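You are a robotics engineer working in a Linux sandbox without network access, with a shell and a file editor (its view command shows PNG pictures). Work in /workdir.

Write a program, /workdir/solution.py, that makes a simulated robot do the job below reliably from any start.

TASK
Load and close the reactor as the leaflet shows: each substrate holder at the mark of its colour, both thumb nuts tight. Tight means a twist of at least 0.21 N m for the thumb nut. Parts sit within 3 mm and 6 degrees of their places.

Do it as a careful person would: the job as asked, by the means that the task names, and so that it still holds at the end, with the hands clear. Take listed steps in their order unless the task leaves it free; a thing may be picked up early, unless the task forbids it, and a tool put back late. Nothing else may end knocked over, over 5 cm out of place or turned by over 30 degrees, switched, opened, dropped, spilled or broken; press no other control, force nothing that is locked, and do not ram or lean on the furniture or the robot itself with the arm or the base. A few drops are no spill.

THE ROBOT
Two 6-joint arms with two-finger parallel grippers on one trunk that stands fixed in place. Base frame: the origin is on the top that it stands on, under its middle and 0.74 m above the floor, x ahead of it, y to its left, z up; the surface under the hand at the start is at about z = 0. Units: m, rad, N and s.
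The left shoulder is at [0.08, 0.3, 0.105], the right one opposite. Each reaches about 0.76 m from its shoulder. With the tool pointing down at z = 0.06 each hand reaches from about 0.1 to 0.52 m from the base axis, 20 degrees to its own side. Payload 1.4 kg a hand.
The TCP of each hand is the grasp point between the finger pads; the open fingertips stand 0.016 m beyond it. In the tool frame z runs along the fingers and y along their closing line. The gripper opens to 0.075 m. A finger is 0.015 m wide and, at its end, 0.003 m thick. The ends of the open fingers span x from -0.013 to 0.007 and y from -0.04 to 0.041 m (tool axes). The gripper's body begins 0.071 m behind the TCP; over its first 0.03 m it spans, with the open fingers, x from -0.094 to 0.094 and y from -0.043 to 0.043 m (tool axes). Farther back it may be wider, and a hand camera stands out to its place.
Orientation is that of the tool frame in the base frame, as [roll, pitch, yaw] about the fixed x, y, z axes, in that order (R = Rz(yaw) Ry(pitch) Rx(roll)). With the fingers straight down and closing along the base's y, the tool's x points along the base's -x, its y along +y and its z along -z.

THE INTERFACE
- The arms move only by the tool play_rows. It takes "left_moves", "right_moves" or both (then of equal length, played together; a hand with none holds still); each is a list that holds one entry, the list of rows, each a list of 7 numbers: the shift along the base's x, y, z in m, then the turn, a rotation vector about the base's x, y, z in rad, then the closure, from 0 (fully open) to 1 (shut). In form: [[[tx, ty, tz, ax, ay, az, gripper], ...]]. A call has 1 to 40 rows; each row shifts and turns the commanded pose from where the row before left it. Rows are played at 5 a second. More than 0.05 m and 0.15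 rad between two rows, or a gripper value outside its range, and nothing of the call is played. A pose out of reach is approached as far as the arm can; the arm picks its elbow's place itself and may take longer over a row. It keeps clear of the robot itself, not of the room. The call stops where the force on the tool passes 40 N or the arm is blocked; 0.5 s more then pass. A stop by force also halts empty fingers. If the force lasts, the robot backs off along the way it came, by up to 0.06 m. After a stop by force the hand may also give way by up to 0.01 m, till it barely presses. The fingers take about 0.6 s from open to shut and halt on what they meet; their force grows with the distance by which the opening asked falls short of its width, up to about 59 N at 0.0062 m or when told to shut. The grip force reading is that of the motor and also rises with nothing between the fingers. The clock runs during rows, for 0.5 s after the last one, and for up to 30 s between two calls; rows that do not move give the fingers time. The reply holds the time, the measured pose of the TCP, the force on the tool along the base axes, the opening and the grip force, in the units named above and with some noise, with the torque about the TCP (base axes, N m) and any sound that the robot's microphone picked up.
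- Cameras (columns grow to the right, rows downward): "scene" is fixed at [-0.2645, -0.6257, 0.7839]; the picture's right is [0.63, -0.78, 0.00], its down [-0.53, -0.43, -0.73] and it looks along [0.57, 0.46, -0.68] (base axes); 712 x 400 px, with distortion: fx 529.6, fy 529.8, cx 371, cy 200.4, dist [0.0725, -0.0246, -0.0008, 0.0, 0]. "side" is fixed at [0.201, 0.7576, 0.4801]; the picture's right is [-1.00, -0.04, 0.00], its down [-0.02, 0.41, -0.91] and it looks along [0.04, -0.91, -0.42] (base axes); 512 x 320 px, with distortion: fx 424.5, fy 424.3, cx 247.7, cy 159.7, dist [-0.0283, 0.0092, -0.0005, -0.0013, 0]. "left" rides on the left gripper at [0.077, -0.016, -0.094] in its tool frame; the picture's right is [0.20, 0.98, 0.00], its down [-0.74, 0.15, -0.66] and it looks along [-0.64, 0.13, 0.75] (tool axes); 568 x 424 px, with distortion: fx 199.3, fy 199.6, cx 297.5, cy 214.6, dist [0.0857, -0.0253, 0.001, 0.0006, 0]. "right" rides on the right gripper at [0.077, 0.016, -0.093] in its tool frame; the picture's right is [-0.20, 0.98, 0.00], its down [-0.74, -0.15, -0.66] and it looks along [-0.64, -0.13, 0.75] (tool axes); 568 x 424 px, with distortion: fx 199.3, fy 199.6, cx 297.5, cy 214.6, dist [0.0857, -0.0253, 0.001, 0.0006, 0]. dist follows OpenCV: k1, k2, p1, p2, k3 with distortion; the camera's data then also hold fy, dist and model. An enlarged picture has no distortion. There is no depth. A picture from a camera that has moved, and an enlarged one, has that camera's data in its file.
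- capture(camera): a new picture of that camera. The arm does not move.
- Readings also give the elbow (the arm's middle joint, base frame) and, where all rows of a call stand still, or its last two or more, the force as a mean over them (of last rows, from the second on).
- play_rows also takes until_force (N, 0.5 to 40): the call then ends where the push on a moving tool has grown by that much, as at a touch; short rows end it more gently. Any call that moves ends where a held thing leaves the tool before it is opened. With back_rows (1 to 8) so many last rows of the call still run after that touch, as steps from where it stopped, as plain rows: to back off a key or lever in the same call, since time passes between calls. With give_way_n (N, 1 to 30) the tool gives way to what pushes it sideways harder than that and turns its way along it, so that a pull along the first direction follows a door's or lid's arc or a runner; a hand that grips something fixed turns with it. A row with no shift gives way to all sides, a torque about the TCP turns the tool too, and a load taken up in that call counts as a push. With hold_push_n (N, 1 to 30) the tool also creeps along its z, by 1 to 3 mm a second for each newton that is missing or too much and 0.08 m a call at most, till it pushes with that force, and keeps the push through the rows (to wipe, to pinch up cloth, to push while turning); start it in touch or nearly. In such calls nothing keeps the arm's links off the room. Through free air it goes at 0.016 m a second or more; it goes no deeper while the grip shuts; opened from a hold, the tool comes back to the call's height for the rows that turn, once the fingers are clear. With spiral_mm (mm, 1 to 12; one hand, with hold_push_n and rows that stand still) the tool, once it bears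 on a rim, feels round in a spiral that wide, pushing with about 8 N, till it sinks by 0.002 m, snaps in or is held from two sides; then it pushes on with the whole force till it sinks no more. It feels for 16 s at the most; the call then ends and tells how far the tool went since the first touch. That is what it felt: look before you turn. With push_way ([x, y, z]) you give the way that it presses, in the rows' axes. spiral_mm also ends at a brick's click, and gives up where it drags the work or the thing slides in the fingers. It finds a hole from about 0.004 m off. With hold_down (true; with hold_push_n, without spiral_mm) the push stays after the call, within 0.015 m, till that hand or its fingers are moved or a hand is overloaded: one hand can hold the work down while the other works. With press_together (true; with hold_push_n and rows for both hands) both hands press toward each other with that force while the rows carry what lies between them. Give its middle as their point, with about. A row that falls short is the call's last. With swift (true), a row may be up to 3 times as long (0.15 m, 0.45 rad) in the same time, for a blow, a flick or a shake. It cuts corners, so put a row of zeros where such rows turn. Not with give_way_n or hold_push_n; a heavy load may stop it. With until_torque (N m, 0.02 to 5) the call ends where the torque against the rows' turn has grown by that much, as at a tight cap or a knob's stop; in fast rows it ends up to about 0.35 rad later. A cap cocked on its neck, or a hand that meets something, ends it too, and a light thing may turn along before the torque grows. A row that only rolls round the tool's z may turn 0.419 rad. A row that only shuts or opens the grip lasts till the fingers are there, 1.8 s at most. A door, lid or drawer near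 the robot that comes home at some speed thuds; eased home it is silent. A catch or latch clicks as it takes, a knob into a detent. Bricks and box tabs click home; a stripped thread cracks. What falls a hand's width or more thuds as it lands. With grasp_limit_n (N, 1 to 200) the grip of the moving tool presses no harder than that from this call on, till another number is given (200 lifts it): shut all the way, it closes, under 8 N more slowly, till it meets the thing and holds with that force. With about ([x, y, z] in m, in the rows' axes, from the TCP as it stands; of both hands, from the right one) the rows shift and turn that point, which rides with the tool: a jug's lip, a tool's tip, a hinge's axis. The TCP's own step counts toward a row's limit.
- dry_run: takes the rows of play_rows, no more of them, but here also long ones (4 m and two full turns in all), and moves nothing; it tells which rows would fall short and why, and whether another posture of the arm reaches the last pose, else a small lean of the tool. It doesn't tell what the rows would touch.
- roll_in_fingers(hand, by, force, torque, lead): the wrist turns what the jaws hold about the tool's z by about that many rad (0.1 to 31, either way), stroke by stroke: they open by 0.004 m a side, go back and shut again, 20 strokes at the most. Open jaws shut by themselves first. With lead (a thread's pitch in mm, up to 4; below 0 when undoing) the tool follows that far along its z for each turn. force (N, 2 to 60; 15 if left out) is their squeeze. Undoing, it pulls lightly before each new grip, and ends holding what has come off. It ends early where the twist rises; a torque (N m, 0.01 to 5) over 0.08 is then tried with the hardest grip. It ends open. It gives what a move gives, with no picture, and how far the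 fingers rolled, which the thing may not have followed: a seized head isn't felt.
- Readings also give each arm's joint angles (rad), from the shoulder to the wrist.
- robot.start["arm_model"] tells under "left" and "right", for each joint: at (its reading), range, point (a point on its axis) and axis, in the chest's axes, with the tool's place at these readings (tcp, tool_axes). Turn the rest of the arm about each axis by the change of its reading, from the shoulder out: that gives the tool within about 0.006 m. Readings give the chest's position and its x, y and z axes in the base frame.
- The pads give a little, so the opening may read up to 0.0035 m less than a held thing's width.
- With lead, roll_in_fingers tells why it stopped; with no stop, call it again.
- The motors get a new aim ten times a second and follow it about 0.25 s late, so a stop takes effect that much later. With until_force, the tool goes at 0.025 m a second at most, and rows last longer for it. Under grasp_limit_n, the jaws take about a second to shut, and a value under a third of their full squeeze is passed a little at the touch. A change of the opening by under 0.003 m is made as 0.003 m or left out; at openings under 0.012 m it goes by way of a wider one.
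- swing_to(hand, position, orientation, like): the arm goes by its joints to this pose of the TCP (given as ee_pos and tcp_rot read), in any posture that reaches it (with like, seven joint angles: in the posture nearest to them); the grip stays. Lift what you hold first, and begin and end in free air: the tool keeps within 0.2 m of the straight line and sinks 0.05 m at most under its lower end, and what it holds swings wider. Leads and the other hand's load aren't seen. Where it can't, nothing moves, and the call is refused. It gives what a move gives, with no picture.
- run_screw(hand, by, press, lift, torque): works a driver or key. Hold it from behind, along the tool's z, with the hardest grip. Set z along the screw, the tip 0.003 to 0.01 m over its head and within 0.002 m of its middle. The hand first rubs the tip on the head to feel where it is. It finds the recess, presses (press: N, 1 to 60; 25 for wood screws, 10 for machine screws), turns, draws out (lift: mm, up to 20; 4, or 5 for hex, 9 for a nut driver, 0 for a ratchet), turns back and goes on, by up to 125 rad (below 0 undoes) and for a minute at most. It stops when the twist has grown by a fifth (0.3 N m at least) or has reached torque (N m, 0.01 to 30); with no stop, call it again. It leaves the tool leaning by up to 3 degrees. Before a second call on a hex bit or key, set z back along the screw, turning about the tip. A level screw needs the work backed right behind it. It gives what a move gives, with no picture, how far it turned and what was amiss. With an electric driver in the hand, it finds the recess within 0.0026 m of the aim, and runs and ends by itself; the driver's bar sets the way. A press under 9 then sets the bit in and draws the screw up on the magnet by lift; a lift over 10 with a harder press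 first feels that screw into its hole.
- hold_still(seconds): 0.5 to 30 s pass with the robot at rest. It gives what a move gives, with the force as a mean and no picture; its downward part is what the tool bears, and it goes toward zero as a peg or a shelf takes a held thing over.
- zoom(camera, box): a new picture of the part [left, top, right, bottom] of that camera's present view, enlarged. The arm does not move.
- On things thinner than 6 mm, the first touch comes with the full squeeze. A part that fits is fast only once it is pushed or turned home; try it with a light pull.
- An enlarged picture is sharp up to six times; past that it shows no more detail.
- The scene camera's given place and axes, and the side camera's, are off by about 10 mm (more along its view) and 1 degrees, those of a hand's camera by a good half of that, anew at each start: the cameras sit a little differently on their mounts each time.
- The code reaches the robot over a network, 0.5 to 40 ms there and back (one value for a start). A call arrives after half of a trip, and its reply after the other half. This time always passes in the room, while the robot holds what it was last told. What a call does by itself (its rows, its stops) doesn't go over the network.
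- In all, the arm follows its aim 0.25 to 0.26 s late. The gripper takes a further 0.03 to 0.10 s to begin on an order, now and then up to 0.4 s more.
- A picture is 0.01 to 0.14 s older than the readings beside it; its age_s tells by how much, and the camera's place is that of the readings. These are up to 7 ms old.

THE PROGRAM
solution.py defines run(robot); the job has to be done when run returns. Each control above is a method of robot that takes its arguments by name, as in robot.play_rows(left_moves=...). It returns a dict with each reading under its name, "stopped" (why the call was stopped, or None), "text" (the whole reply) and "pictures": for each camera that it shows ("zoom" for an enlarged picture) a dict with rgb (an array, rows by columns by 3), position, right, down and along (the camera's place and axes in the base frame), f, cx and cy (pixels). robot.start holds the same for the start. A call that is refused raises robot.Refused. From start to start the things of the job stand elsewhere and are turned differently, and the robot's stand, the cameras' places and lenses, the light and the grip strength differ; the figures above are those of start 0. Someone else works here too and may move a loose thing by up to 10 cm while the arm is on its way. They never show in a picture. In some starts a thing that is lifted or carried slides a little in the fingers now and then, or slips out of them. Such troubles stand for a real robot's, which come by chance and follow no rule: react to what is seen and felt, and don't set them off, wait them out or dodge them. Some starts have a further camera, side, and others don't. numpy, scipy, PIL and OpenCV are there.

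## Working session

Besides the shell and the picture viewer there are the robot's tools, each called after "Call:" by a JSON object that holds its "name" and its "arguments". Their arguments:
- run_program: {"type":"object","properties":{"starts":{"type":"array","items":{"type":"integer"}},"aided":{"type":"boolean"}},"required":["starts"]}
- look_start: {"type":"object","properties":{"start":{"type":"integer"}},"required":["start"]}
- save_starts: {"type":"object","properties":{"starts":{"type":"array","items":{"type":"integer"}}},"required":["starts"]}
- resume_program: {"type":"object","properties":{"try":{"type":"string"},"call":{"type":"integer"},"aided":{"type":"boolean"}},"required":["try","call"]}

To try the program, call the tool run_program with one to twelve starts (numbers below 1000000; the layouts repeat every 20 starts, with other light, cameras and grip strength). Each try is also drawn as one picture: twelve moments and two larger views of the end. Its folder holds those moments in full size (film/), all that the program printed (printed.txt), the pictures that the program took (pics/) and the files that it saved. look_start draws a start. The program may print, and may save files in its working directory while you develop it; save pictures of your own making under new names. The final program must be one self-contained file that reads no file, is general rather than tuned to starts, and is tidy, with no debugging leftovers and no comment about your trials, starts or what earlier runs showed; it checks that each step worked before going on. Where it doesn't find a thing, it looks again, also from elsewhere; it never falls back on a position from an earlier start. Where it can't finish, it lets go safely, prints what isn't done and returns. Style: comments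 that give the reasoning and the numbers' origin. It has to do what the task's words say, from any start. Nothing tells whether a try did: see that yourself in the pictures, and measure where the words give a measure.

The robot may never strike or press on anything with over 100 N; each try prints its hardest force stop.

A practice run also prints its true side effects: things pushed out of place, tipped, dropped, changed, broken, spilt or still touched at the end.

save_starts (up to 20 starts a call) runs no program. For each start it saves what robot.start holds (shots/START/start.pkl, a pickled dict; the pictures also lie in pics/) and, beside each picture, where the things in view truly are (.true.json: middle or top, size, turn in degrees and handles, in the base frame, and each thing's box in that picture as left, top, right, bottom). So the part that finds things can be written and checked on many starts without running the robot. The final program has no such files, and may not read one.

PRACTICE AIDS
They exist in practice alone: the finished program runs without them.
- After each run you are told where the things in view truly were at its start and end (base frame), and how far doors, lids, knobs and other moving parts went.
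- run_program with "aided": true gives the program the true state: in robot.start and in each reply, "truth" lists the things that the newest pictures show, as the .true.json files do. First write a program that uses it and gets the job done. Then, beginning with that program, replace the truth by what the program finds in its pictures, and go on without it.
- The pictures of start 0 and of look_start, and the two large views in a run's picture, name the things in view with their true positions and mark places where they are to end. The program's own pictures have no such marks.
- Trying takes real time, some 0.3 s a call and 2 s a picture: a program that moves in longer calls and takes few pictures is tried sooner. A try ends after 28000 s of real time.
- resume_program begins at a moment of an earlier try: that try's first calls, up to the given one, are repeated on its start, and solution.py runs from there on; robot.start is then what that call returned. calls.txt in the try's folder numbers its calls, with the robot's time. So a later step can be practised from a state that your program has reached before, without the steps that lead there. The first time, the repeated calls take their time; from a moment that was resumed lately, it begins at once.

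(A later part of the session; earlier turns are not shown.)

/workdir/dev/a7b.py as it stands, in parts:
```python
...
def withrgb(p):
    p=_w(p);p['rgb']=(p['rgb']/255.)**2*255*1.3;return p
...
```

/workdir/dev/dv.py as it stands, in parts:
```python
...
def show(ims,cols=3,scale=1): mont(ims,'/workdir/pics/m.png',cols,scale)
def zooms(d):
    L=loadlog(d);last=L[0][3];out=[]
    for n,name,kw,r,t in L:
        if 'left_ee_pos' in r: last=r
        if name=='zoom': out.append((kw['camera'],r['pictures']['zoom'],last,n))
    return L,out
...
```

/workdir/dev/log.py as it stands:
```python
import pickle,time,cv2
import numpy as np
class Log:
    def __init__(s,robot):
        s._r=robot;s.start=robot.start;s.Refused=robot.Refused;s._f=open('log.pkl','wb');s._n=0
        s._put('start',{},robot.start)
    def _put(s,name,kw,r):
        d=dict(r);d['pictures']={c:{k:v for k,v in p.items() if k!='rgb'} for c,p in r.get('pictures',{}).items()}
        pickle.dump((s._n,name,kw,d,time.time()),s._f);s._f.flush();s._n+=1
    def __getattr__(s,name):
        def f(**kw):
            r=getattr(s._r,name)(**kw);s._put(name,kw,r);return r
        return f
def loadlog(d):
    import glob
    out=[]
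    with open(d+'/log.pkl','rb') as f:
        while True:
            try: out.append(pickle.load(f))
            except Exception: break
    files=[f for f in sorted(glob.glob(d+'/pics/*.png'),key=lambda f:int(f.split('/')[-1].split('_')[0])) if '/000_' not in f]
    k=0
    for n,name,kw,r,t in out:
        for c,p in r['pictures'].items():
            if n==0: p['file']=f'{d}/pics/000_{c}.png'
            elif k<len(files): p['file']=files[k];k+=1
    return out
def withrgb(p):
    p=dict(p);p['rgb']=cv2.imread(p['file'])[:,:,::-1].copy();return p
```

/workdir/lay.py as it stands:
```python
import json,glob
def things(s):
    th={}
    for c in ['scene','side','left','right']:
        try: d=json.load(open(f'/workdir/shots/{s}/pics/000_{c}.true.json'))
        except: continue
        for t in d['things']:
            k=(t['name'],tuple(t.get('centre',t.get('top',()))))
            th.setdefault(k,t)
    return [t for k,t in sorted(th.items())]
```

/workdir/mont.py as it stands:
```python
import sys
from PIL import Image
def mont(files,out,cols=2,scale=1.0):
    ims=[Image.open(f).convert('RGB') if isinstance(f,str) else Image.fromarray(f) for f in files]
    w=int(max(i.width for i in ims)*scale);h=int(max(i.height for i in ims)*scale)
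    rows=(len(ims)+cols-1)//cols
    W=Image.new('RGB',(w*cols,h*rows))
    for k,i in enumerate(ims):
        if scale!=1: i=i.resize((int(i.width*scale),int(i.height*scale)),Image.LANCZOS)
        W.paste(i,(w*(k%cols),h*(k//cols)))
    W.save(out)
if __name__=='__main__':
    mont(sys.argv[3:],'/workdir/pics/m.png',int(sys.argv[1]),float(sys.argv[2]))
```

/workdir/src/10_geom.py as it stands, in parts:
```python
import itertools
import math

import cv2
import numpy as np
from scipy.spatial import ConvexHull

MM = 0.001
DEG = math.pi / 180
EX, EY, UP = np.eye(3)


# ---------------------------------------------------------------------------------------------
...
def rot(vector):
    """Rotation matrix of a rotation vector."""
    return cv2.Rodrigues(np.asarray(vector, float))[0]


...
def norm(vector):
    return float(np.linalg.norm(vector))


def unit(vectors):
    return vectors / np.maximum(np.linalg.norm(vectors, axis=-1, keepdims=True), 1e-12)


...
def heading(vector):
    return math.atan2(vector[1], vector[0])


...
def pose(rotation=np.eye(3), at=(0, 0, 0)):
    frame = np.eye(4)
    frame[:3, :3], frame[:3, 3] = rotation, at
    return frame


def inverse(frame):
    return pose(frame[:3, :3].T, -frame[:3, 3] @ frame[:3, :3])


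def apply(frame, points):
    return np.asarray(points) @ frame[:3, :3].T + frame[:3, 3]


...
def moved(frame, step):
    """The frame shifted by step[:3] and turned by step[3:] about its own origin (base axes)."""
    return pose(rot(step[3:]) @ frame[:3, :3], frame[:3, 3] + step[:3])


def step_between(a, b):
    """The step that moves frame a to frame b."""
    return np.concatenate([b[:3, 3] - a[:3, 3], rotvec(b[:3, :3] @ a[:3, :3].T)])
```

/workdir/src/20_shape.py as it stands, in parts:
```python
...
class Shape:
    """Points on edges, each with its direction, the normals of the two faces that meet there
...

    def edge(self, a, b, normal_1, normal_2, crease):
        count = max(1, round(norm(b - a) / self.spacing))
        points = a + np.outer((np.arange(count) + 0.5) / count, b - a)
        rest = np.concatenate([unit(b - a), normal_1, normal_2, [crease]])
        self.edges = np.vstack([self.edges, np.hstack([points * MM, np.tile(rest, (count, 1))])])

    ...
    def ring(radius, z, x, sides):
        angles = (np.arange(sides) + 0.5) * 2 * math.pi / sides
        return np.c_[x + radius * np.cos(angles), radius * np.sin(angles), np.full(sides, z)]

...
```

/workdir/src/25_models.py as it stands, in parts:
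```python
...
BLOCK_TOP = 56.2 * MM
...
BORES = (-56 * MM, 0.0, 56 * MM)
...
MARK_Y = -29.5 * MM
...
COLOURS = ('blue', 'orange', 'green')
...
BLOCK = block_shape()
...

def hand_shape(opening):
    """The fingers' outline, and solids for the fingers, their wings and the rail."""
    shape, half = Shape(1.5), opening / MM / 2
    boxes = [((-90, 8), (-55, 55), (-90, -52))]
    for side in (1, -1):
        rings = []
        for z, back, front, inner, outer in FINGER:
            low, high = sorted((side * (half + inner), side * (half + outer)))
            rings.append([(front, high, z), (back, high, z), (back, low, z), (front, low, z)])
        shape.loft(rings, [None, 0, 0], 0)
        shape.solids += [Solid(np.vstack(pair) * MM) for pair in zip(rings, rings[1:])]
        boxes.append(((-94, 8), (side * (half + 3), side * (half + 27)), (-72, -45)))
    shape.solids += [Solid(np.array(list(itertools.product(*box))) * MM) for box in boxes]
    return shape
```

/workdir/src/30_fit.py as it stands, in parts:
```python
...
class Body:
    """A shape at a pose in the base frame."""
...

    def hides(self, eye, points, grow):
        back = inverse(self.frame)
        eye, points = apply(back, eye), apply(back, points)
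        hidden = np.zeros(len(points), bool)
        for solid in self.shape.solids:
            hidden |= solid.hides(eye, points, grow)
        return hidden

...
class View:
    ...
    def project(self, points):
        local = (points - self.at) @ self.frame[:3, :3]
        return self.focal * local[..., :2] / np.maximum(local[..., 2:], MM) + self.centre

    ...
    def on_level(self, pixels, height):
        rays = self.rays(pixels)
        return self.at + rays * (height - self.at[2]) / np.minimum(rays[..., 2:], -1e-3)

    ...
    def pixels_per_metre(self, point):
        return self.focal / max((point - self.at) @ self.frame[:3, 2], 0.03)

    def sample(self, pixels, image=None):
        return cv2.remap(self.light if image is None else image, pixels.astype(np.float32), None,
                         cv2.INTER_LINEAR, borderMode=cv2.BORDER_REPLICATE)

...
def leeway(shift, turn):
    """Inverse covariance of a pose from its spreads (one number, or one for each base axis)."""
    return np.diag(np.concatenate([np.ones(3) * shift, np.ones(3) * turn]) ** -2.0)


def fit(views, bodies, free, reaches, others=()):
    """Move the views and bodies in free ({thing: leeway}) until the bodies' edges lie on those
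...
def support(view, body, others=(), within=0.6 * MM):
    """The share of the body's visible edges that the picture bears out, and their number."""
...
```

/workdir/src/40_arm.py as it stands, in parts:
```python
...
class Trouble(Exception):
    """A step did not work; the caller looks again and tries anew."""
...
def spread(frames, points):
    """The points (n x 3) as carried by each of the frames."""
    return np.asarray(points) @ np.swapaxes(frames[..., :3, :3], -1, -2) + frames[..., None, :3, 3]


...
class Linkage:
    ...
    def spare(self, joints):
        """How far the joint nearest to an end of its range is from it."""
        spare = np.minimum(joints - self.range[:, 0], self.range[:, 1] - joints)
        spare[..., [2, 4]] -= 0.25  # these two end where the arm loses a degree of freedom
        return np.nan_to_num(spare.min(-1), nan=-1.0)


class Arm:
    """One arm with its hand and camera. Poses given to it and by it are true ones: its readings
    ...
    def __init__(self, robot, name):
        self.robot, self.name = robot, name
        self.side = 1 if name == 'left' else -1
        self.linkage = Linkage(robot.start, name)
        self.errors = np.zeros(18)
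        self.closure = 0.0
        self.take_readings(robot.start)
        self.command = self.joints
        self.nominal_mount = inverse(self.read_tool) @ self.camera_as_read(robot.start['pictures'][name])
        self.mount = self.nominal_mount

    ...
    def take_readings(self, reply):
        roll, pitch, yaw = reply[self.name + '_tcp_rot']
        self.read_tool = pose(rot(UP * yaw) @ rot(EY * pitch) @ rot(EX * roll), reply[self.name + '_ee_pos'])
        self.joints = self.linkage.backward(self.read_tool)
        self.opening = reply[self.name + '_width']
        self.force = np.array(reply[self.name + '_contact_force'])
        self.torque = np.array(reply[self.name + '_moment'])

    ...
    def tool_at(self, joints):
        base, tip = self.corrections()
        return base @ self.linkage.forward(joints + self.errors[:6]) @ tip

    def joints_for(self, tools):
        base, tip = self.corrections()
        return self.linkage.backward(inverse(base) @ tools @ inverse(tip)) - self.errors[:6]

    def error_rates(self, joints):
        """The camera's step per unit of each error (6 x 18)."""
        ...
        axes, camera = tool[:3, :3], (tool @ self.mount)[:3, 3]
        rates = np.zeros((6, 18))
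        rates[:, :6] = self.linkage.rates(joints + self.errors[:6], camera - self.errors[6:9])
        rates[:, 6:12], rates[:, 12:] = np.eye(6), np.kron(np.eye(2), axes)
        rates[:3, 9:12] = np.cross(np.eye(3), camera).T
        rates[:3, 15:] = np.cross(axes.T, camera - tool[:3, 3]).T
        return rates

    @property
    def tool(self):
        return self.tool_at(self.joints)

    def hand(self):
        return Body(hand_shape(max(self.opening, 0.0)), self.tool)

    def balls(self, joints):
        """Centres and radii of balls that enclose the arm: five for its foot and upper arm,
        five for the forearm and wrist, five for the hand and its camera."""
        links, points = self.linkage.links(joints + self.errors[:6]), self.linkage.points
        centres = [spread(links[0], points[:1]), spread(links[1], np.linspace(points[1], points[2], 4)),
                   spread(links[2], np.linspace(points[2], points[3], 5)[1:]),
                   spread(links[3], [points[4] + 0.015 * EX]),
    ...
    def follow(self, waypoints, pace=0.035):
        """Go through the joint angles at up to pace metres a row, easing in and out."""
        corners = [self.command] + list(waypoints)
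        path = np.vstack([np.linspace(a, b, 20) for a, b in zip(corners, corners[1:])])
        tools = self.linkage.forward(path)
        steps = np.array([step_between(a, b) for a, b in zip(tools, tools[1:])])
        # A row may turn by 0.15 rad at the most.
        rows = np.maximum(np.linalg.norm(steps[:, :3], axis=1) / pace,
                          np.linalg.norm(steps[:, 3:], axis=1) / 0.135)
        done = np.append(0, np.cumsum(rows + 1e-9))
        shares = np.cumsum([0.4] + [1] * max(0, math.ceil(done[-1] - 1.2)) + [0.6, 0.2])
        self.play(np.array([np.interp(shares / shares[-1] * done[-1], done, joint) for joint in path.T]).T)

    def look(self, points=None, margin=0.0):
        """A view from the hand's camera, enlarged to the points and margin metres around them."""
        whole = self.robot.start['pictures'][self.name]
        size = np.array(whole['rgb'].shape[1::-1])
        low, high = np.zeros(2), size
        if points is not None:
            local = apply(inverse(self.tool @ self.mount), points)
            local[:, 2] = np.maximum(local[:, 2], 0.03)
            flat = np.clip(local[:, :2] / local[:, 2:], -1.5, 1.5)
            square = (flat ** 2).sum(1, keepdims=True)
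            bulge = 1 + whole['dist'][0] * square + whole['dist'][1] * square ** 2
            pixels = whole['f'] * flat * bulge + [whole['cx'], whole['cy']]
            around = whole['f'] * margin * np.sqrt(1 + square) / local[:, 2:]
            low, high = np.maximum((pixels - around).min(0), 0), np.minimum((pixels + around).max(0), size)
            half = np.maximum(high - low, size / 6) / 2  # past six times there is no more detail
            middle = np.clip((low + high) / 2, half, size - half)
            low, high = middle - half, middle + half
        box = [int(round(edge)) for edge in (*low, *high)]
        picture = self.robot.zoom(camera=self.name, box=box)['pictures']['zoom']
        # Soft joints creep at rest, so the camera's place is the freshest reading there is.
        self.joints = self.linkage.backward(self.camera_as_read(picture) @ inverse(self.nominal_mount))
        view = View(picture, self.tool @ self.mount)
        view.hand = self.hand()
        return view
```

```bash
cd /workdir && python - <<'E'
import sys;sys.path.insert(0,'dev')
from dv import *
class R:pass
for d in ['004_start3','004_start8','004_start14','005_start15','003_start0']:
    L=loadlog('runs/'+d);rb=R();rb.start=L[0][3]
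    for h in('left','right'):
        a=Arm(rb,h);cmd=a.read_tool;E=[];T0=cmd
        for n,name,kw,r,t in L:
            if name=='play_rows' and h+'_moves' in kw:
                for row in kw[h+'_moves'][0]: cmd=moved(cmd,np.array(row[:6]))
                a.take_readings(r);E.append(step_between(cmd,a.read_tool))
        if E: print(d,h,T0[:3,3]*1e3,np.median(E,0)*1e3,np.std(E,0)*1e3)
    print([ (r['time'],r['left_ee_pos'],r['right_ee_pos']) for n,name,kw,r,t in L if 'left_ee_pos' in r][:3])
E
```

```text
004_start3 left [397.9 294.5 111.9] [ 0.42  0.23 -1.5   4.13  3.98  0.32] [ 2.3   2.01  3.32  8.55 11.62  7.07]
004_start3 right [ 400.2 -295.1  119.7] [-0.09  0.31 -0.43 -1.44  1.51  1.11] [ 1.94  1.43  3.11  8.67 13.99  6.92]
[(0.0, [0.3979, 0.2945, 0.1119], [0.4002, -0.2951, 0.1197]), (1.8, [0.2955, 0.3697, 0.1901], [0.4003, -0.2948, 0.1197]), (3.5, [0.2954, 0.3697, 0.1901], [0.2936, -0.3695, 0.1886])]
004_start8 left [397.7 294.8 114. ] [ 0.09 -0.05 -0.57  1.7   3.42  0.52] [ 2.5   1.78  2.95  8.47 13.18  7.85]
004_start8 right [ 399.1 -294.5  120.2] [-0.24 -0.24 -0.93 -1.53  3.89 -1.07] [ 1.51  1.81  2.56  6.95 10.22  7.77]
[(0.0, [0.3977, 0.2948, 0.114], [0.3991, -0.2945, 0.1202]), (1.8, [0.2946, 0.3693, 0.1891], [0.3992, -0.2943, 0.1201]), (3.5, [0.2945, 0.3694, 0.1891], [0.2934, -0.3712, 0.1886])]
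004_start14 left [393.9 294.2 121.4] [ 0.49  0.05 -0.93  5.54  1.47 -2.44] [ 2.23  2.31  3.14  9.35 11.43  9.39]
004_start14 right [ 397.4 -294.8  122. ] [ 0.18 -0.54 -1.09 -3.85  4.28 -1.11] [ 2.6   1.69  2.76  8.58 11.67  6.98]
[(0.0, [0.3939, 0.2942, 0.1214], [0.3974, -0.2948, 0.122]), (1.6, [0.2967, 0.3736, 0.1881], [0.3974, -0.2945, 0.122]), (3.3, [0.2966, 0.3736, 0.188], [0.2977, -0.3719, 0.1887])]
005_start15 left [398.8 294.5 117.4] [-0.84 -1.2  -0.52 -2.42  4.08 -7.4 ] [2.57 1.55 1.18 8.5  9.3  9.99]
005_start15 right [ 397.3 -294.9  122.5] [-0.55  0.25 -0.86  8.93  2.16  1.02] [ 7.74  3.49  3.61 15.5  37.88  7.93]
[(0.0, [0.3988, 0.2945, 0.1174], [0.3973, -0.2949, 0.1225]), (1.8, [0.3989, 0.2941, 0.1174], [0.2964, -0.37, 0.189]), (3.3, [0.2853, 0.2484, 0.1648], [0.2963, -0.37, 0.189])]
003_start0 left [396.  294.6 120.9] [-0.7  -0.25  0.7  -0.    0.5   0.  ] [1.02 0.97 2.03 4.24 8.33 3.88]
[(0.0, [0.396, 0.2946, 0.1209], [0.3981, -0.295, 0.1208]), (0.8, [0.396, 0.2944, 0.1209], [0.3982, -0.2948, 0.1208]), (1.5, [0.396, 0.2944, 0.1209], [0.3982, -0.2948, 0.1208])]
```

```bash
cd /workdir && python - <<'E'
import sys;sys.path.insert(0,'dev')
from dv import *
ims=[]
L,Z=zooms('runs/005_start15')
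for i in (20,21,34): ims.append(withrgb(Z[i][1])['rgb'])
for d in (3,8,14):
    L,Z=zooms(f'runs/004_start{d}')
    for i in (2,40): ims.append(withrgb(Z[i][1])['rgb'])
show(ims,3,.7)
E
```

```text
(no output)
```

View /workdir/pics/m.png

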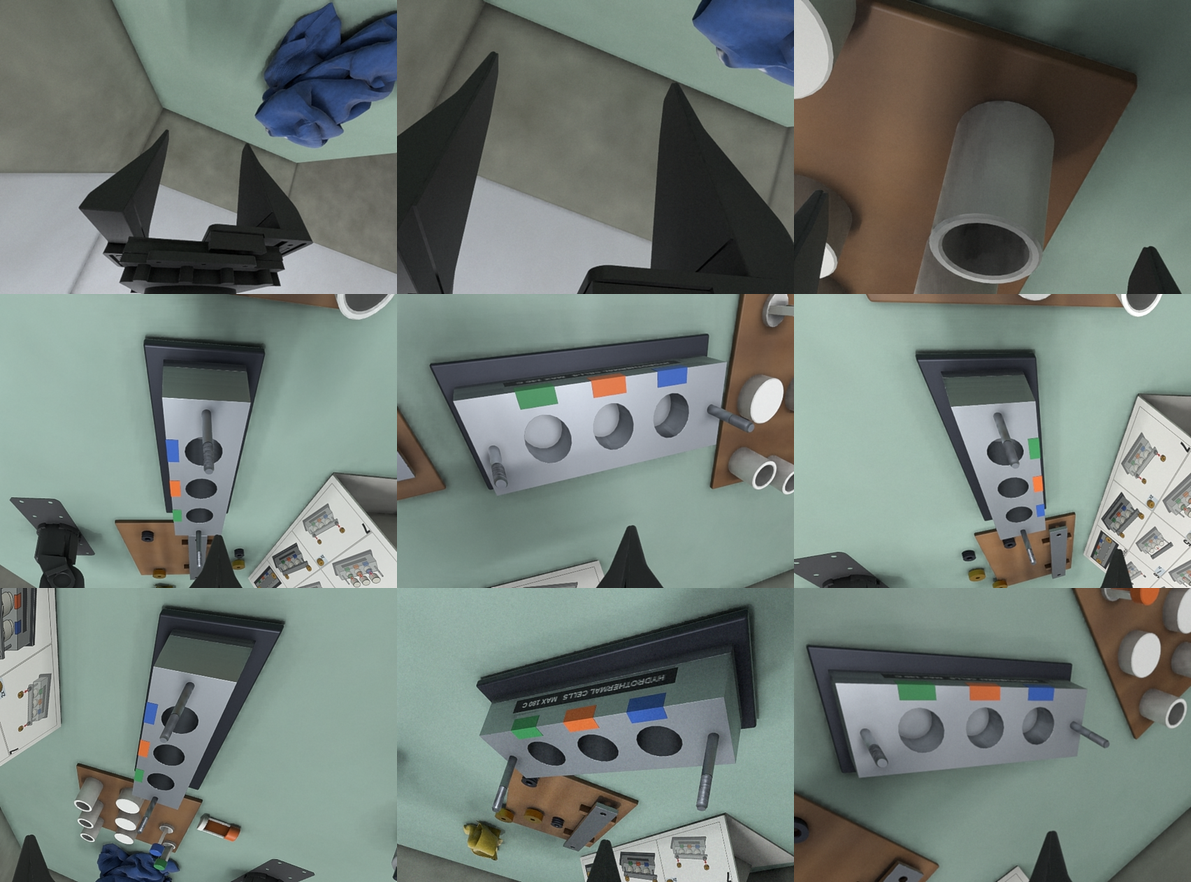

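```bash
cd /workdir && python - <<'E'
import re
p='src/10_geom.py';s=open(p).read()
s=s.replace("import itertools\nimport math\n","import functools\nimport itertools\nimport math\n").replace("import ConvexHull","import ConvexHull, cKDTree")
s=s.replace("EX, EY, UP = np.eye(3)\n","EX, EY, UP = np.eye(3)\nCHANCE = np.random.default_rng(0)  # views and detours are found by sampling\n")
open(p,'w').write(s)
p='src/20_shape.py';s=open(p).read()
s=s.replace('''    def hides(self, eye, points, grow):
        """Which lines''','''    def skin(self, spacing):
        """Points that cover the surface."""
        ticks = [np.linspace(low, high, math.ceil((high - low) / spacing) + 1)
                 for low, high in zip(self.corners.min(0), self.corners.max(0))]
        grid = np.stack(np.meshgrid(*ticks), -1).reshape(-1, 3)
        heights = grid @ self.normals.T + self.offsets
        onto = grid - heights.max(1, keepdims=True) * self.normals[heights.argmax(1)]
        near = (np.abs(heights.max(1)) < spacing / 2) & (self.distance(onto) < 0.2 * MM)
        return np.vstack([onto[near], self.corners])

    def hides(self, eye, points, grow):
        """Which lines''')
s=s.replace('''    def edge(self, a, b,''','''    @functools.cached_property
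    def skin(self):
        return np.vstack([solid.skin(np.clip(solid.radius / 8, 2.5 * MM, 5 * MM)) for solid in self.solids])

    @functools.cached_property
    def corners(self):
        return np.vstack([solid.corners for solid in self.solids])

    def edge(self, a, b,''')
open(p,'w').write(s)
p='src/25_models.py';s=open(p).read()
s=s.replace("def hand_shape(opening):","@functools.lru_cache(maxsize=64)\ndef hand_shape(opening):")
open(p,'w').write(s)
p='src/30_fit.py';s=open(p).read()
s=s.replace('''    def hides(self, eye, points, grow):
        back''','''    @property
    def corners(self):
        return apply(self.frame, self.shape.corners)

    def hides(self, eye, points, grow):
        back''')
open(p,'w').write(s)
p='src/40_arm.py';s=open(p).read()
s=s.replace("        self.closure = 0.0\n","        self.closure = 0.0\n        self.held, self.grip = None, None  # a part in the fingers, and its pose in the tool's frame\n")
s=s.replace("shares = np.cumsum([0.4] + [1] * max(0, math.ceil(done[-1] - 1.2)) + [0.6, 0.2])","shares = np.cumsum([0.4] + [1] * max(0, math.ceil(done[-1] - 1.2)) + [0.6, 0.2, 0])")
open(p,'w').write(s)
E
cat > src/45_room.py <<'E'
# ---------------------------------------------------------------------------------------------
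# Keeping clear
# ---------------------------------------------------------------------------------------------

class Room:
    """What one arm has to keep clear of: the table, a cloud of points, the other arm and itself."""

    def __init__(self, arm, other, cloud):
        self.arm, self.tree = arm, cKDTree(cloud, balanced_tree=False)
        self.other = other.balls(other.joints)

    def gap(self, points, radii=0.0, horizon=0.03):
        """Least distance of each set of points (or balls) from things, up to the horizon."""
        distance = self.tree.query(points, distance_upper_bound=horizon + np.max(radii))[0]
        return np.minimum((np.minimum(distance, points[..., 2]) - radii).min(-1), horizon)

    def arm_gap(self, joints, with_fingers=True):
        """Least gap around the arm in each posture. Without the fingers, it is left to the caller
        to look at these and at what they hold more closely."""
        centres, radii = self.arm.balls(joints)
        checked = list(range(6, 15)) if with_fingers else [6, 7, 8, 9, 10, 11, 14]
        gaps = [self.gap(centres[..., checked, :], radii[checked])]
        if with_fingers and self.arm.held:
            skin = self.arm.held.shape.skin
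            load = spread(self.arm.tool_at(joints) @ self.arm.grip, skin[::len(skin) // 60])
            gaps.append(self.gap(load, 4 * MM))
            centres, radii = np.concatenate([centres, load], -2), np.append(radii, [4 * MM] * load.shape[-2])

        def between(first, others, other_radii):
            apart = np.linalg.norm(centres[..., first:, None, :] - others[..., None, :, :], axis=-1)
            return (apart - radii[first:, None] - other_radii).min((-1, -2))

        return np.min(gaps + [between(1, *self.other), between(11, centres[..., :5, :], radii[:5])], axis=0)

    def route(self, goal, margin=0.02):
        """Joint angles to go through on the way to the goal, or None."""
        start, linkage = self.arm.command, self.arm.linkage
        ends = np.array([start, goal])
        end_gaps, end_balls = self.arm_gap(ends), self.arm.balls(ends)[0]

        def is_clear(waypoints):
            path = np.vstack([np.linspace(a, b, 2 + int(np.abs(b - a).max() / 0.04))
                              for a, b in zip([start] + waypoints, waypoints)])
            # The ends may lie closer to things than the margin; then the gap has to open steadily.
            away = np.linalg.norm(self.arm.balls(path)[0][:, None] - end_balls, axis=-1).max(-1)
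            needed = np.minimum((end_gaps - 2 * MM + 0.25 * away).min(1), margin)
            return (linkage.spare(path) > 0).all() and (self.arm_gap(path) >= needed).all()

        def raised(joints, size):  # the shoulder leans back and the forearm comes up
            change = size * CHANCE.uniform([-0.3, -1, -0.8, -0.8, -0.5, -0.5], [0.3, 0.1, 0.3, 0.2, 0.5, 0.5])
            return np.clip(joints + change, linkage.range[:, 0] + 0.02, linkage.range[:, 1] - 0.02)

        if is_clear([goal]):
            return [goal]
        for size in np.linspace(0.1, 1.0, 40):
            for detour in ([raised((start + goal) / 2, size)], [raised(start, size), raised(goal, size)]):
                if is_clear(detour + [goal]):
                    return detour + [goal]
        return None

    def go_to_first(self, goals):
        """Move to the first of the postures to which there is a way."""
        for goal in goals[:6]:
            waypoints = self.route(goal)
            if waypoints:
                return self.arm.follow(waypoints)
        raise Trouble(f'no clear way for the {self.arm.name} arm')

    def viewpoints(self, points, distances, slants, margin=0.025, count=4000):
        """Clear postures that show the points, and the camera's frame in each. The camera's
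        distance and its slant from the vertical lie in the given ranges."""
        def axes_about(z, hint):
            x = unit(np.cross(hint, z))
            return np.stack([x, np.cross(z, x), z], -1)

        bearing, slant = CHANCE.uniform(0, 2 * math.pi, count), CHANCE.uniform(*slants, count)
        outward = np.c_[np.sin(slant) * np.cos(bearing), np.sin(slant) * np.sin(bearing), np.cos(slant)]
        # The fingers fill the middle of the picture's lower half, so the aim lies in the upper one.
        aim = unit(CHANCE.uniform([-0.6, -0.6, 1], [0.6, -0.2, 1], (count, 3)))
        cameras = np.tile(np.eye(4), (count, 1, 1))
        cameras[:, :3, :3] = (axes_about(-outward, CHANCE.normal(size=(count, 3)))
                              @ axes_about(aim, EY).swapaxes(1, 2))
        cameras[:, :3, 3] = (points.min(0) + points.max(0)) / 2 + outward * CHANCE.uniform(*distances, (count, 1))
        joints = self.arm.joints_for(cameras @ inverse(self.arm.mount))
        good = self.arm.linkage.spare(joints) > 0.03
        good[good] = self.arm_gap(joints[good]) >= margin
        local = (points - cameras[:, None, :3, 3]) @ cameras[:, :3, :3]
        across, down = np.moveaxis(local[..., :2] / np.maximum(local[..., 2:], MM), -1, 0)
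        shown = good * ((np.abs(across) < 1.2) & (down > -0.92) & (down < 0.1)).mean(1)
        good &= shown >= 0.95 * shown.max()
        return joints[good], cameras[good]


E
cat > src/50_see.py <<'E'
# ---------------------------------------------------------------------------------------------
# Finding things in a picture
# ---------------------------------------------------------------------------------------------

COARSE_TO_FINE = [12 * MM, 12 * MM, 8 * MM, 5 * MM, 3 * MM, 2 * MM, 1 * MM, 0.7 * MM]
# Hue range (degrees) and least saturation of the paints on the marks and caps.
PAINTS = {'blue': (200, 245, 0.4), 'orange': (5, 32, 0.62), 'green': (105, 160, 0.38)}


def paint_masks(rgb):
    hue, saturation, value = cv2.split(cv2.cvtColor(cv2.blur(rgb, (3, 3)).astype(np.float32), cv2.COLOR_RGB2HSV))
    return {colour: (hue > low) & (hue < high) & (saturation > least) & (value > 45)
            for colour, (low, high, least) in PAINTS.items()}


def block_guesses(view):
    """Poses of the block that would put two of its marks on painted spots in the view."""
    spots = []
    for colour, mask in paint_masks(view.rgb).items():
        _, _, stats, middles = cv2.connectedComponentsWithStats(mask.astype(np.uint8))
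        for area, pixel in zip(stats[1:, cv2.CC_STAT_AREA], middles[1:]):
            place = view.on_level(pixel, BLOCK_TOP)
            if 80 < area / (view.pixels_per_metre(place) * MM) ** 2 < 1500:  # a mark has 310 mm2 on top
                spots.append((colour, place))
    guesses = []
    for (first, a), (second, b), (third, c) in itertools.permutations(spots, 3):
        length, crooked = norm(c - a) / (BORES[2] - BORES[0]), norm((a + c) / 2 - b)
        if len({first, second, third}) == 3 and 0.7 < length < 1.4 and crooked < 10 * MM:
            turn = rot(UP * heading(c - a))
            middle = view.at + ((a + b + c) / 3 - view.at) / length
            guesses.append(pose(turn, middle - turn @ [0, MARK_Y, BLOCK_TOP]))
    return guesses


def find_block(view, expected=(), others=()):
    """The block as the view shows it, with the covariance of its pose; or None."""
    best, best_share = None, 0.6
    for frame in list(expected) + block_guesses(view):
        block = Body(BLOCK, frame)
        block.covariance = fit([view], [block], {block: leeway(0.02, 0.1)}, COARSE_TO_FINE,
                               [view.hand, *others])[block]
        share, count = support(view, block, [view.hand, *others])
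        if share > best_share and count > 200:
            best, best_share = block, share
    dbg('block share', best_share)  #DBG
    return best


def mark_colours(view, block):
    """For each bore, the share of its mark that shows each of the paints (3 x 3)."""
    patch = np.array(list(itertools.product((-9, -3, 3, 9), (-2, 2), (0,)))) * MM + [0, MARK_Y, BLOCK_TOP]
    pixels = np.array([view.project(apply(block.frame, patch + x * EX)) for x in BORES])
    masks = paint_masks(view.rgb)
    return np.stack([view.sample(pixels, masks[colour].astype(np.float32)).mean(1) for colour in COLOURS], 1)


E
cat > src/60_survey.py <<'E'
# ---------------------------------------------------------------------------------------------
# The workplace: what is known of it, and how it is surveyed
# ---------------------------------------------------------------------------------------------

# The part of the table that the arms reach, in cells of 1 cm.
CELL = 0.01
GRID = np.stack(np.meshgrid(np.arange(0, 0.8, CELL), np.arange(-0.85, 0.85, CELL), [0.0], indexing='ij'),
                -1)[:, :, 0]
CLUTTER = 0.13  # the hands start over the things, at about this height


def disc(middle, radius):
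    return middle + np.vstack([Shape.ring(r * radius, 0, 0, 12) for r in (0.5, 1)])


class Workplace:
    def __init__(self, robot):
        self.robot = robot
        self.arms = [Arm(robot, 'left'), Arm(robot, 'right')]
        self.block, self.colours = None, None
        self.boards, self.parts = [], []
        # Heights of what is not known by its shape. Until the table has been seen, anything may
        # stand under the hands and, rising steeply as the leaflet does, behind them.
        self.heaps = np.clip(1.9 * (GRID[..., 0] - 0.43), CLUTTER, 0.3)

    def other(self, arm):
        return self.arms[1 - self.arms.index(arm)]

    def bodies(self, without=()):
        held = [arm.held for arm in self.arms]
        return [body for body in [self.block] + self.boards + self.parts
                if body and body not in held and body not in without]

    def room(self, arm, without=()):
        heaps = (GRID + self.heaps[..., None] * UP)[self.heaps > 0]
        skins = [apply(body.frame, body.shape.skin) for body in self.bodies(without)]
        return Room(arm, self.other(arm), np.vstack([heaps] + skins))

    def park(self, arm):
        """Draw the arm back and up, and swing it to its own side."""
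        posture = np.array([0.25 * arm.side, -0.35, 1.65, 1.45, math.pi / 2, 0])
        if np.abs(arm.command - posture).max() > 0.05:
            self.room(arm).go_to_first([posture])

    def fit_fingers(self, arm, views):
        """Find how the camera sits on the hand, from the fingers in its pictures."""
        hand = Body(arm.hand().shape, np.eye(4))
        for view in views:
            view.frame = arm.nominal_mount
        fit(views, [hand], {hand: leeway(0.01, 0.01)}, COARSE_TO_FINE + [0.5 * MM])
        dbg('fingers', [support(view, hand) for view in views], step_between(np.eye(4), hand.frame) * 1e3)  #DBG
        arm.mount = inverse(hand.frame) @ arm.nominal_mount

    def solve_errors(self, sightings):
        """The arms' errors and the block's place that best explain the sightings: tuples of an
        arm, its joints, the block in its camera's frame, and that pose's covariance.
        Returns each sighting's misfit in standard deviations."""
        prior = np.concatenate([Arm.ERROR_SPREAD, Arm.ERROR_SPREAD, [1, 1, 10]]) ** -2.0
        unmodelled = np.linalg.inv(leeway(0.7 * MM, 0.004))
        for tolerance in (100, 100, 30, 10, 5, 5):
            matrix = np.diag(prior)
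            vector = -prior * np.concatenate([arm.errors for arm in self.arms] + [np.zeros(3)])
            misfits = []
            for arm, joints, seen, covariance in sightings:
                camera = arm.tool_at(joints) @ arm.mount
                rates = arm.error_rates(joints)
                rates[:3] += np.cross(rates[3:].T, camera[:3, :3] @ seen[:3, 3]).T
                rows = np.zeros((6, 39))
                first = 18 * self.arms.index(arm)
                rows[:, first:first + 18] = rates
                rows[[0, 1, 5], [36, 37, 38]] = -1  # the block stands flat on the table
                miss = step_between(camera @ seen, self.block.frame)
                weight = np.linalg.inv(covariance + unmodelled)
                misfits.append(math.sqrt(miss @ weight @ miss))
                weight /= 1 + (misfits[-1] / tolerance) ** 2
                matrix += rows.T @ weight @ rows
                vector += rows.T @ weight @ miss
            step = np.linalg.solve(matrix, vector)
            for arm, change in zip(self.arms, step[:36].reshape(2, 18)):
                arm.errors = arm.errors + change
            self.block.frame = moved(self.block.frame, np.array([*step[36:38], 0, 0, 0, step[38]]))
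        return np.array(misfits)

    def seek_block(self, arm):
        """Look over the table, from its middle outward, until the block shows."""
        for y in (0.0, -0.2, 0.2, -0.1, 0.1, -0.35, 0.35, 0.0, -0.2):
            room, area = self.room(arm), disc(np.array([0.32, y, BLOCK_TOP]), 0.14)
            postures, _ = room.viewpoints(area, (0.28, 0.42), (15 * DEG, 55 * DEG))
            if len(postures):
                room.go_to_first(postures[np.abs(postures - arm.command).sum(1).argsort()])
                block = find_block(arm.look(area, 0.06))
                if block:
                    self.block = Body(BLOCK, pose(rot(UP * heading(block.frame[:3, 0])), block.at * [1, 1, 0]))
                    return
        raise Trouble('the reactor block is nowhere to be seen')

    def calibrate(self, views_each=11):
        """Learn the arms' errors by looking at the block in postures as unlike as possible."""
        sightings, paint = [], np.zeros((3, 3))
        self.block = None
        for arm in reversed(self.arms):
            self.park(self.other(arm))
            if not self.block:
                self.seek_block(arm)
            visited, finger_views, count = [arm.command], [], 0
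            while count < views_each:
                if len(visited) > 2 * views_each:
                    raise Trouble(f'the {arm.name} camera does not make out the block')
                room = self.room(arm)
                postures, _ = room.viewpoints(self.block.corners, (0.2, 0.42), (5 * DEG, 58 * DEG))
                novelty = np.linalg.norm((postures[:, None] - visited) * [2, 2, 2, 1, 1, 0.6], axis=2).min(1)
                room.go_to_first(postures[(0.15 * np.abs(postures - arm.command).max(1) - novelty).argsort()])
                visited.append(arm.command)
                if len(finger_views) < 4:
                    finger_views.append(arm.look(apply(arm.tool, [(0, 0.06, 0.016), (0, -0.06, 0.016),
                                                                  (-0.04, 0, -0.03)]), 0.02))
                    self.fit_fingers(arm, finger_views)
                view = arm.look(self.block.corners, 0.04 if count < 3 else 0.012)
                block = find_block(view, [self.block.frame])
                if block:
                    count += 1
                    dbg(arm.name, 'sighting off', step_between(self.block.frame, block.frame) * 1e3)  #DBG
                    paint += mark_colours(view, block)
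                    sightings.append((arm, arm.joints, inverse(view.frame) @ block.frame, block.covariance))
                    misfits = self.solve_errors(sightings)
        dbg('misfits', misfits, 'paint', paint, [arm.errors * 1e3 for arm in self.arms], self.block.at)  #DBG
        if np.quantile(misfits, 0.85) > 6:
            raise Trouble('the sightings of the block disagree')
        order = max(itertools.permutations(range(3)), key=lambda order: paint[range(3), order].sum())
        self.colours = [COLOURS[i] for i in order]

    def overview(self, middle, radius=0.15, slants=(0, 25 * DEG)):
        """A view from above of a round patch of the table."""
        arm = self.arms[0 if middle[1] > 0 else 1]
        self.park(self.other(arm))
        room, area = self.room(arm), disc(middle, radius)
        postures, cameras = room.viewpoints(area, (0.26, 0.36), slants)
        slant = np.arccos(unit(cameras[:, :3, 3] - middle)[:, 2])
        room.go_to_first(postures[(slant + 0.05 * np.abs(postures - arm.command).sum(1)).argsort()])
        return arm.look(area, 0.01)


E
cat > src/05_dbg.py <<'E'
import pickle, time  #DBG
_dbg_file = [None]  #DBG
_clock = [0, 0]  #DBG
def dbg(*words):  #DBG
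    import numpy  #DBG
    numpy.set_printoptions(precision=2, suppress=True, linewidth=220)  #DBG
    if _dbg_file[0] is None: return  #DBG
    print(f'[{_clock[0]} {_clock[1]:.0f}s]', *[f'{w:.4g}' if isinstance(w, float) else w for w in words], file=_dbg_file[0], flush=True)  #DBG
def keep(name, thing):  #DBG
    if _dbg_file[0] is not None:  #DBG
        with open('kept.pkl', 'ab') as f: pickle.dump((name, _clock[0], thing), f)  #DBG
class Log:  #DBG
    def __init__(s, robot):  #DBG
        s._r = robot; s.start = robot.start; s.Refused = robot.Refused; s._f = open('log.pkl', 'wb'); s._n = 0  #DBG
        _dbg_file[0] = open('dbg.txt', 'w'); s.truth = robot.start.get('truth'); s._put('start', {}, robot.start)  #DBG
    def _put(s, name, kw, r):  #DBG
        d = dict(r); d['pictures'] = {c: {k: v for k, v in p.items() if k != 'rgb'} for c, p in r.get('pictures', {}).items()}  #DBG
        _clock[:] = s._n, r.get('time', _clock[1]); s.last = r  #DBG
        if r.get('truth'): s.truth = r['truth']  #DBG
        pickle.dump((s._n, name, kw, d, time.time()), s._f); s._f.flush(); s._n += 1  #DBG
        extra = [x for x in r['text'].split('\n') if x and not x.startswith(('left_', 'right_', 'time:', 'chest ')) and 'allow a turn' not in x]  #DBG
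        if name not in ('zoom', 'capture') and (extra or r.get('stopped')): dbg('REPLY', name, r.get('stopped'), extra)  #DBG
    def __getattr__(s, name):  #DBG
        def f(**kw):  #DBG
            r = getattr(s._r, name)(**kw); s._put(name, kw, r); return r  #DBG
        return f  #DBG
E
cat > build.sh <<'E'
#!/bin/bash
# ./build.sh final | ./build.sh [extra files appended after src]
cd /workdir
if [ "$1" = final ]; then cat src/*.py | grep -v '#DBG$' > solution.py; else cat src/*.py "$@" > solution.py; fi
python -m py_compile solution.py && wc -l solution.py
E
chmod +x build.sh
python - <<'E'
p='/workdir/src/40_arm.py';s=open(p).read()
s=s.replace("        view.hand = self.hand()\n","        view.hand = self.hand()\n        keep('view', (self.name, view.frame, view.hand.frame, self.opening))  #DBG\n")
open(p,'w').write(s)
E
cat > dev/x_survey.py <<'E'
def run(robot):
    robot=Log(robot)
    w=Workplace(robot)
    for a in w.arms: a.follow([np.array([0.25 * a.side, -0.35, 1.65, 1.45, math.pi / 2, 0])])
    w.calibrate()
    keep('calib',([a.errors for a in w.arms],[a.mount for a in w.arms],w.block.frame,w.colours))
    for x,y in ((.3,.08),(.42,.12),(.42,.32),(.28,.3),(.28,-.28),(.42,-.25),(.42,-.48),(.28,-.5)):
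        w.overview(np.array([x,y,0.02]));keep('overview',(x,y))
    dbg('done',w.colours)
E
./build.sh dev/x_survey.py; python --version; python - <<'E'
import sys;sys.path.insert(0,'/workdir/dev')
from dv import *
class R:pass
rb=R();rb.start=pickle.load(open('/workdir/shots/0/start.pkl','rb'))
w=Workplace(rb)
for a in w.arms:
    a.command=a.joints=np.array([0.25 * a.side, -0.35, 1.65, 1.45, math.pi / 2, 0]);print(a.tool)
a=w.arms[0]
for dq in np.eye(6)*.1: print((a.tool_at(a.joints+dq)-a.tool)[:3,3]*1e3)
w.block=Body(BLOCK,pose(rot(UP*0.3),[.29,-.19,0]))
for a in w.arms:
    t=time.time();room=w.room(a);P,C=room.viewpoints(w.block.corners,(0.2, 0.42), (5 * DEG, 58 * DEG));print(len(P),time.time()-t)
    if len(P):
        print(P.min(0),P.max(0));t=time.time();print([len(room.route(p) or []) for p in P[:20]],time.time()-t)
for x,y in ((.3,.08),(.42,.12),(.42,.32),(.28,.3)):
    m=np.array([x,y,.02]);P,C=w.room(w.arms[0]).viewpoints(disc(m,.15),(.26,.36),(0,25*DEG));print(len(P),np.arccos(unit(C[:,:3,3]-m)[:,2]).min()/DEG)
E
```

```text
1000 solution.py
Python 3.13.15
[[-0.9   0.25  0.37  0.25]
 [ 0.23  0.97 -0.09  0.25]
 [-0.38  0.   -0.92  0.24]
 [ 0.    0.    0.    1.  ]]
[[-0.9   0.25  0.37  0.25]
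 [ 0.23  0.97 -0.09 -0.35]
 [-0.38 -0.   -0.92  0.24]
 [ 0.    0.    0.    1.  ]]
[ -5.93 -19.15   0.  ]
[ 11.94  -3.05 -18.69]
[-12.49   3.19 -26.48]
[-23.36   5.97  -3.9 ]
[ 3.8  16.16  0.77]
[-0.89 -4.3   0.08]
107 0.0644521713256836
[ 0.32 -0.71  0.41 -0.49  0.47 -2.03] [1.91 0.78 2.75 1.49 2.77 2.02]
[1, 1, 1, 1, 1, 1, 1, 1, 1, 1, 1, 1, 1, 1, 1, 1, 1, 1, 1, 1] 0.040947675704956055
82 0.04577326774597168
[-0.77 -1.02  1.23  0.91  0.73 -2.02] [1.92 0.31 2.26 1.5  2.49 1.98]
[1, 1, 1, 1, 1, 1, 1, 1, 1, 1, 1, 1, 1, 1, 1, 1, 1, 1, 1, 1] 0.03993940353393555
14 6.47380790542107
5 15.426661957561599
20 2.87089193621831
20 0.6695407679763974
```

```bash
cd /workdir && sed -i 's/\[0.25 \* arm.side/[-0.25 * arm.side/' src/60_survey.py && sed -i 's/\[0.25 \* a.side/[-0.25 * a.side/' dev/x_survey.py && sed -i 's/count=4000/count=15000/' src/45_room.py && ./build.sh dev/x_survey.py
```

```text
1000 solution.py
```

Call:
{"name": "run_program", "arguments": {"starts": [0,7]}}

```text
start 0: the program ran to its end; ended at 138 s after 75 calls; force stops 0; side effects: none; picture: runs/006_start0/film.png
truly, at the start (base frame, m): reactor block middle [0.291, -0.193, 0.058], turned 179.0 degrees; white liner middle [0.416, 0.227, 0.034], turned 11.0 degrees; blue substrate holder middle [0.24, 0.14, 0.038], turned -96.0 degrees; liner lid middle [0.298, 0.206, 0.021], turned -179.0 degrees; white liner middle [0.389, 0.124, 0.034], turned -96.0 degrees; orange substrate holder middle [0.232, 0.068, 0.038], turned -96.0 degrees; liner lid middle [0.315, 0.132, 0.021], turned -96.0 degrees; white liner middle [0.381, 0.051, 0.034], turned -96.0 degrees; green substrate holder middle [0.248, 0.213, 0.038], turned -96.0 degrees; liner lid middle [0.306, 0.06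, 0.021], turned -96.0 degrees; clamp bar middle [0.353, -0.397, 0.024], turned -82.0 degrees; disc spring pack middle [0.218, -0.315, 0.014], turned -123.0 degrees; disc spring pack middle [0.3, -0.407, 0.014], turned -101.0 degrees; thumb nut middle [0.232, -0.491, 0.017], turned -163.0 degrees; thumb nut middle [0.3, -0.505, 0.017], turned -16.0 degrees; clamp board middle [0.304, -0.404, 0.01], turned -82.0 degrees
truly, at the end (base frame, m): reactor block middle [0.291, -0.193, 0.058], turned 179.0 degrees; white liner middle [0.416, 0.227, 0.034], turned 11.0 degrees; blue substrate holder middle [0.24, 0.14, 0.038], turned -96.0 degrees; liner lid middle [0.298, 0.206, 0.021], turned -179.0 degrees; white liner middle [0.389, 0.124, 0.034], turned -96.0 degrees; orange substrate holder middle [0.232, 0.068, 0.038], turned -96.0 degrees; liner lid middle [0.315, 0.132, 0.021], turned -96.0 degrees; white liner middle [0.381, 0.051, 0.034], turned -96.0 degrees; green substrate holder middle [0.248, 0.213, 0.038], turned -96.0 degrees; liner lid middle [0.306, 0.06, 0.021], turned -96.0 degrees; clamp bar middle [0.353, -0.397, 0.024], turned -82.0 degrees; disc spring pack middle [0.218, -0.315, 0.014], turned -123.0 degrees; disc spring pack middle [0.3, -0.407, 0.014], turned -101.0 degrees; thumb nut middle [0.232, -0.491, 0.017], turned -163.0 degrees; thumb nut middle [0.3, -0.505, 0.017], turned -16.0 degrees; blue t-shirt middle [0.237, 0.423, 0.044], its own corners (two of the hem, then the upper outer ends) [[0.143, 0.414, 0.003], [0.247, 0.441, 0.002], [0.156, 0.294, 0.012], [0.168, 0.482, 0.001]], the middle of its top edge [0.347, 0.39, 0.005], 12% lying open

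start 7: the program crashed; ended at 64 s after 32 calls; force stops 0; side effects: none; picture: runs/006_start7/film.png
truly, at the start (base frame, m): reactor block middle [0.324, 0.018, 0.058], turned -168.0 degrees; white liner middle [0.435, 0.353, 0.034], turned 141.0 degrees; blue substrate holder middle [0.281, 0.298, 0.038], turned 84.0 degrees; liner lid middle [0.355, 0.343, 0.021], turned -90.0 degrees; white liner middle [0.461, 0.272, 0.034], turned -143.0 degrees; orange substrate holder middle [0.257, 0.244, 0.038], turned -151.0 degrees; liner lid middle [0.38, 0.272, 0.021], turned -24.0 degrees; white liner middle [0.43, 0.197, 0.034], turned -90.0 degrees; green substrate holder middle [0.323, 0.414, 0.012], turned 179.0 degrees; liner lid middle [0.355, 0.197, 0.021], turned -90.0 degrees; clamp bar middle [0.395, -0.285, 0.024], turned -90.0 degrees; disc spring pack middle [0.24, -0.186, 0.011], turned -85.0 degrees; disc spring pack middle [0.246, -0.248, 0.01], turned -77.0 degrees; thumb nut middle [0.245, -0.357, 0.01], turned 166.0 degrees; thumb nut middle [0.305, -0.375, 0.017], turned -90.0 degrees; liner board middle [0.355, 0.27, 0.004], turned -90.0 degrees
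truly, at the end (base frame, m): reactor block middle [0.324, 0.018, 0.058], turned -168.0 degrees; white liner middle [0.435, 0.353, 0.034], turned 141.0 degrees; blue substrate holder middle [0.281, 0.298, 0.038], turned 84.0 degrees; liner lid middle [0.355, 0.343, 0.021], turned -90.0 degrees; white liner middle [0.461, 0.272, 0.034], turned -143.0 degrees; orange substrate holder middle [0.257, 0.244, 0.038], turned -151.0 degrees; liner lid middle [0.38, 0.272, 0.021], turned -24.0 degrees; white liner middle [0.43, 0.197, 0.034], turned -90.0 degrees; green substrate holder middle [0.323, 0.414, 0.012], turned 179.0 degrees; liner lid middle [0.355, 0.197, 0.021], turned -90.0 degrees; clamp bar middle [0.395, -0.285, 0.024], turned -90.0 degrees; disc spring pack middle [0.24, -0.186, 0.011], turned -85.0 degrees; disc spring pack middle [0.246, -0.248, 0.01], turned -77.0 degrees; thumb nut middle [0.245, -0.357, 0.01], turned 166.0 degrees; thumb nut middle [0.305, -0.375, 0.017], turned -90.0 degrees; clamp board middle [0.345, -0.285, 0.01], turned -90.0 degrees
Traceback (most recent call last):
  File "solution.py", line 996, in run
    w.calibrate()
    ~~~~~~~~~~~^^
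  File "solution.py", line 961, in calibrate
    room.go_to_first(postures[(0.15 * np.abs(postures - arm.command).max(1) - novelty).argsort()])
    ~~~~~~~~~~~~~~~~^^^^^^^^^^^^^^^^^^^^^^^^^^^^^^^^^^^^^^^^^^^^^^^^^^^^^^^^^^^^^^^^^^^^^^^^^^^^^^
  File "solution.py", line 766, in go_to_first
    return self.arm.follow(waypoints)
           ~~~~~~~~~~~~~~~^^^^^^^^^^^
  File "solution.py", line 672, in follow
    self.play(np.array([np.interp(shares / shares[-1] * done[-1], done, joint) for joint in path.T]).T)
    ~~~~~~~~~^^^^^^^^^^^^^^^^^^^^^^^^^^^^^^^^^^^^^^^^^^^^^^^^^^^^^^^^^^^^^^^^^^^^^^^^^^^^^^^^^^^^^^^^^^
  File "solution.py", line 658, in play
    raise Halted(f"the {self.name} arm stopped: {reply['stopped'] or 'out of reach'}")
<run_path>.Halted: the left arm stopped: out of reach
```

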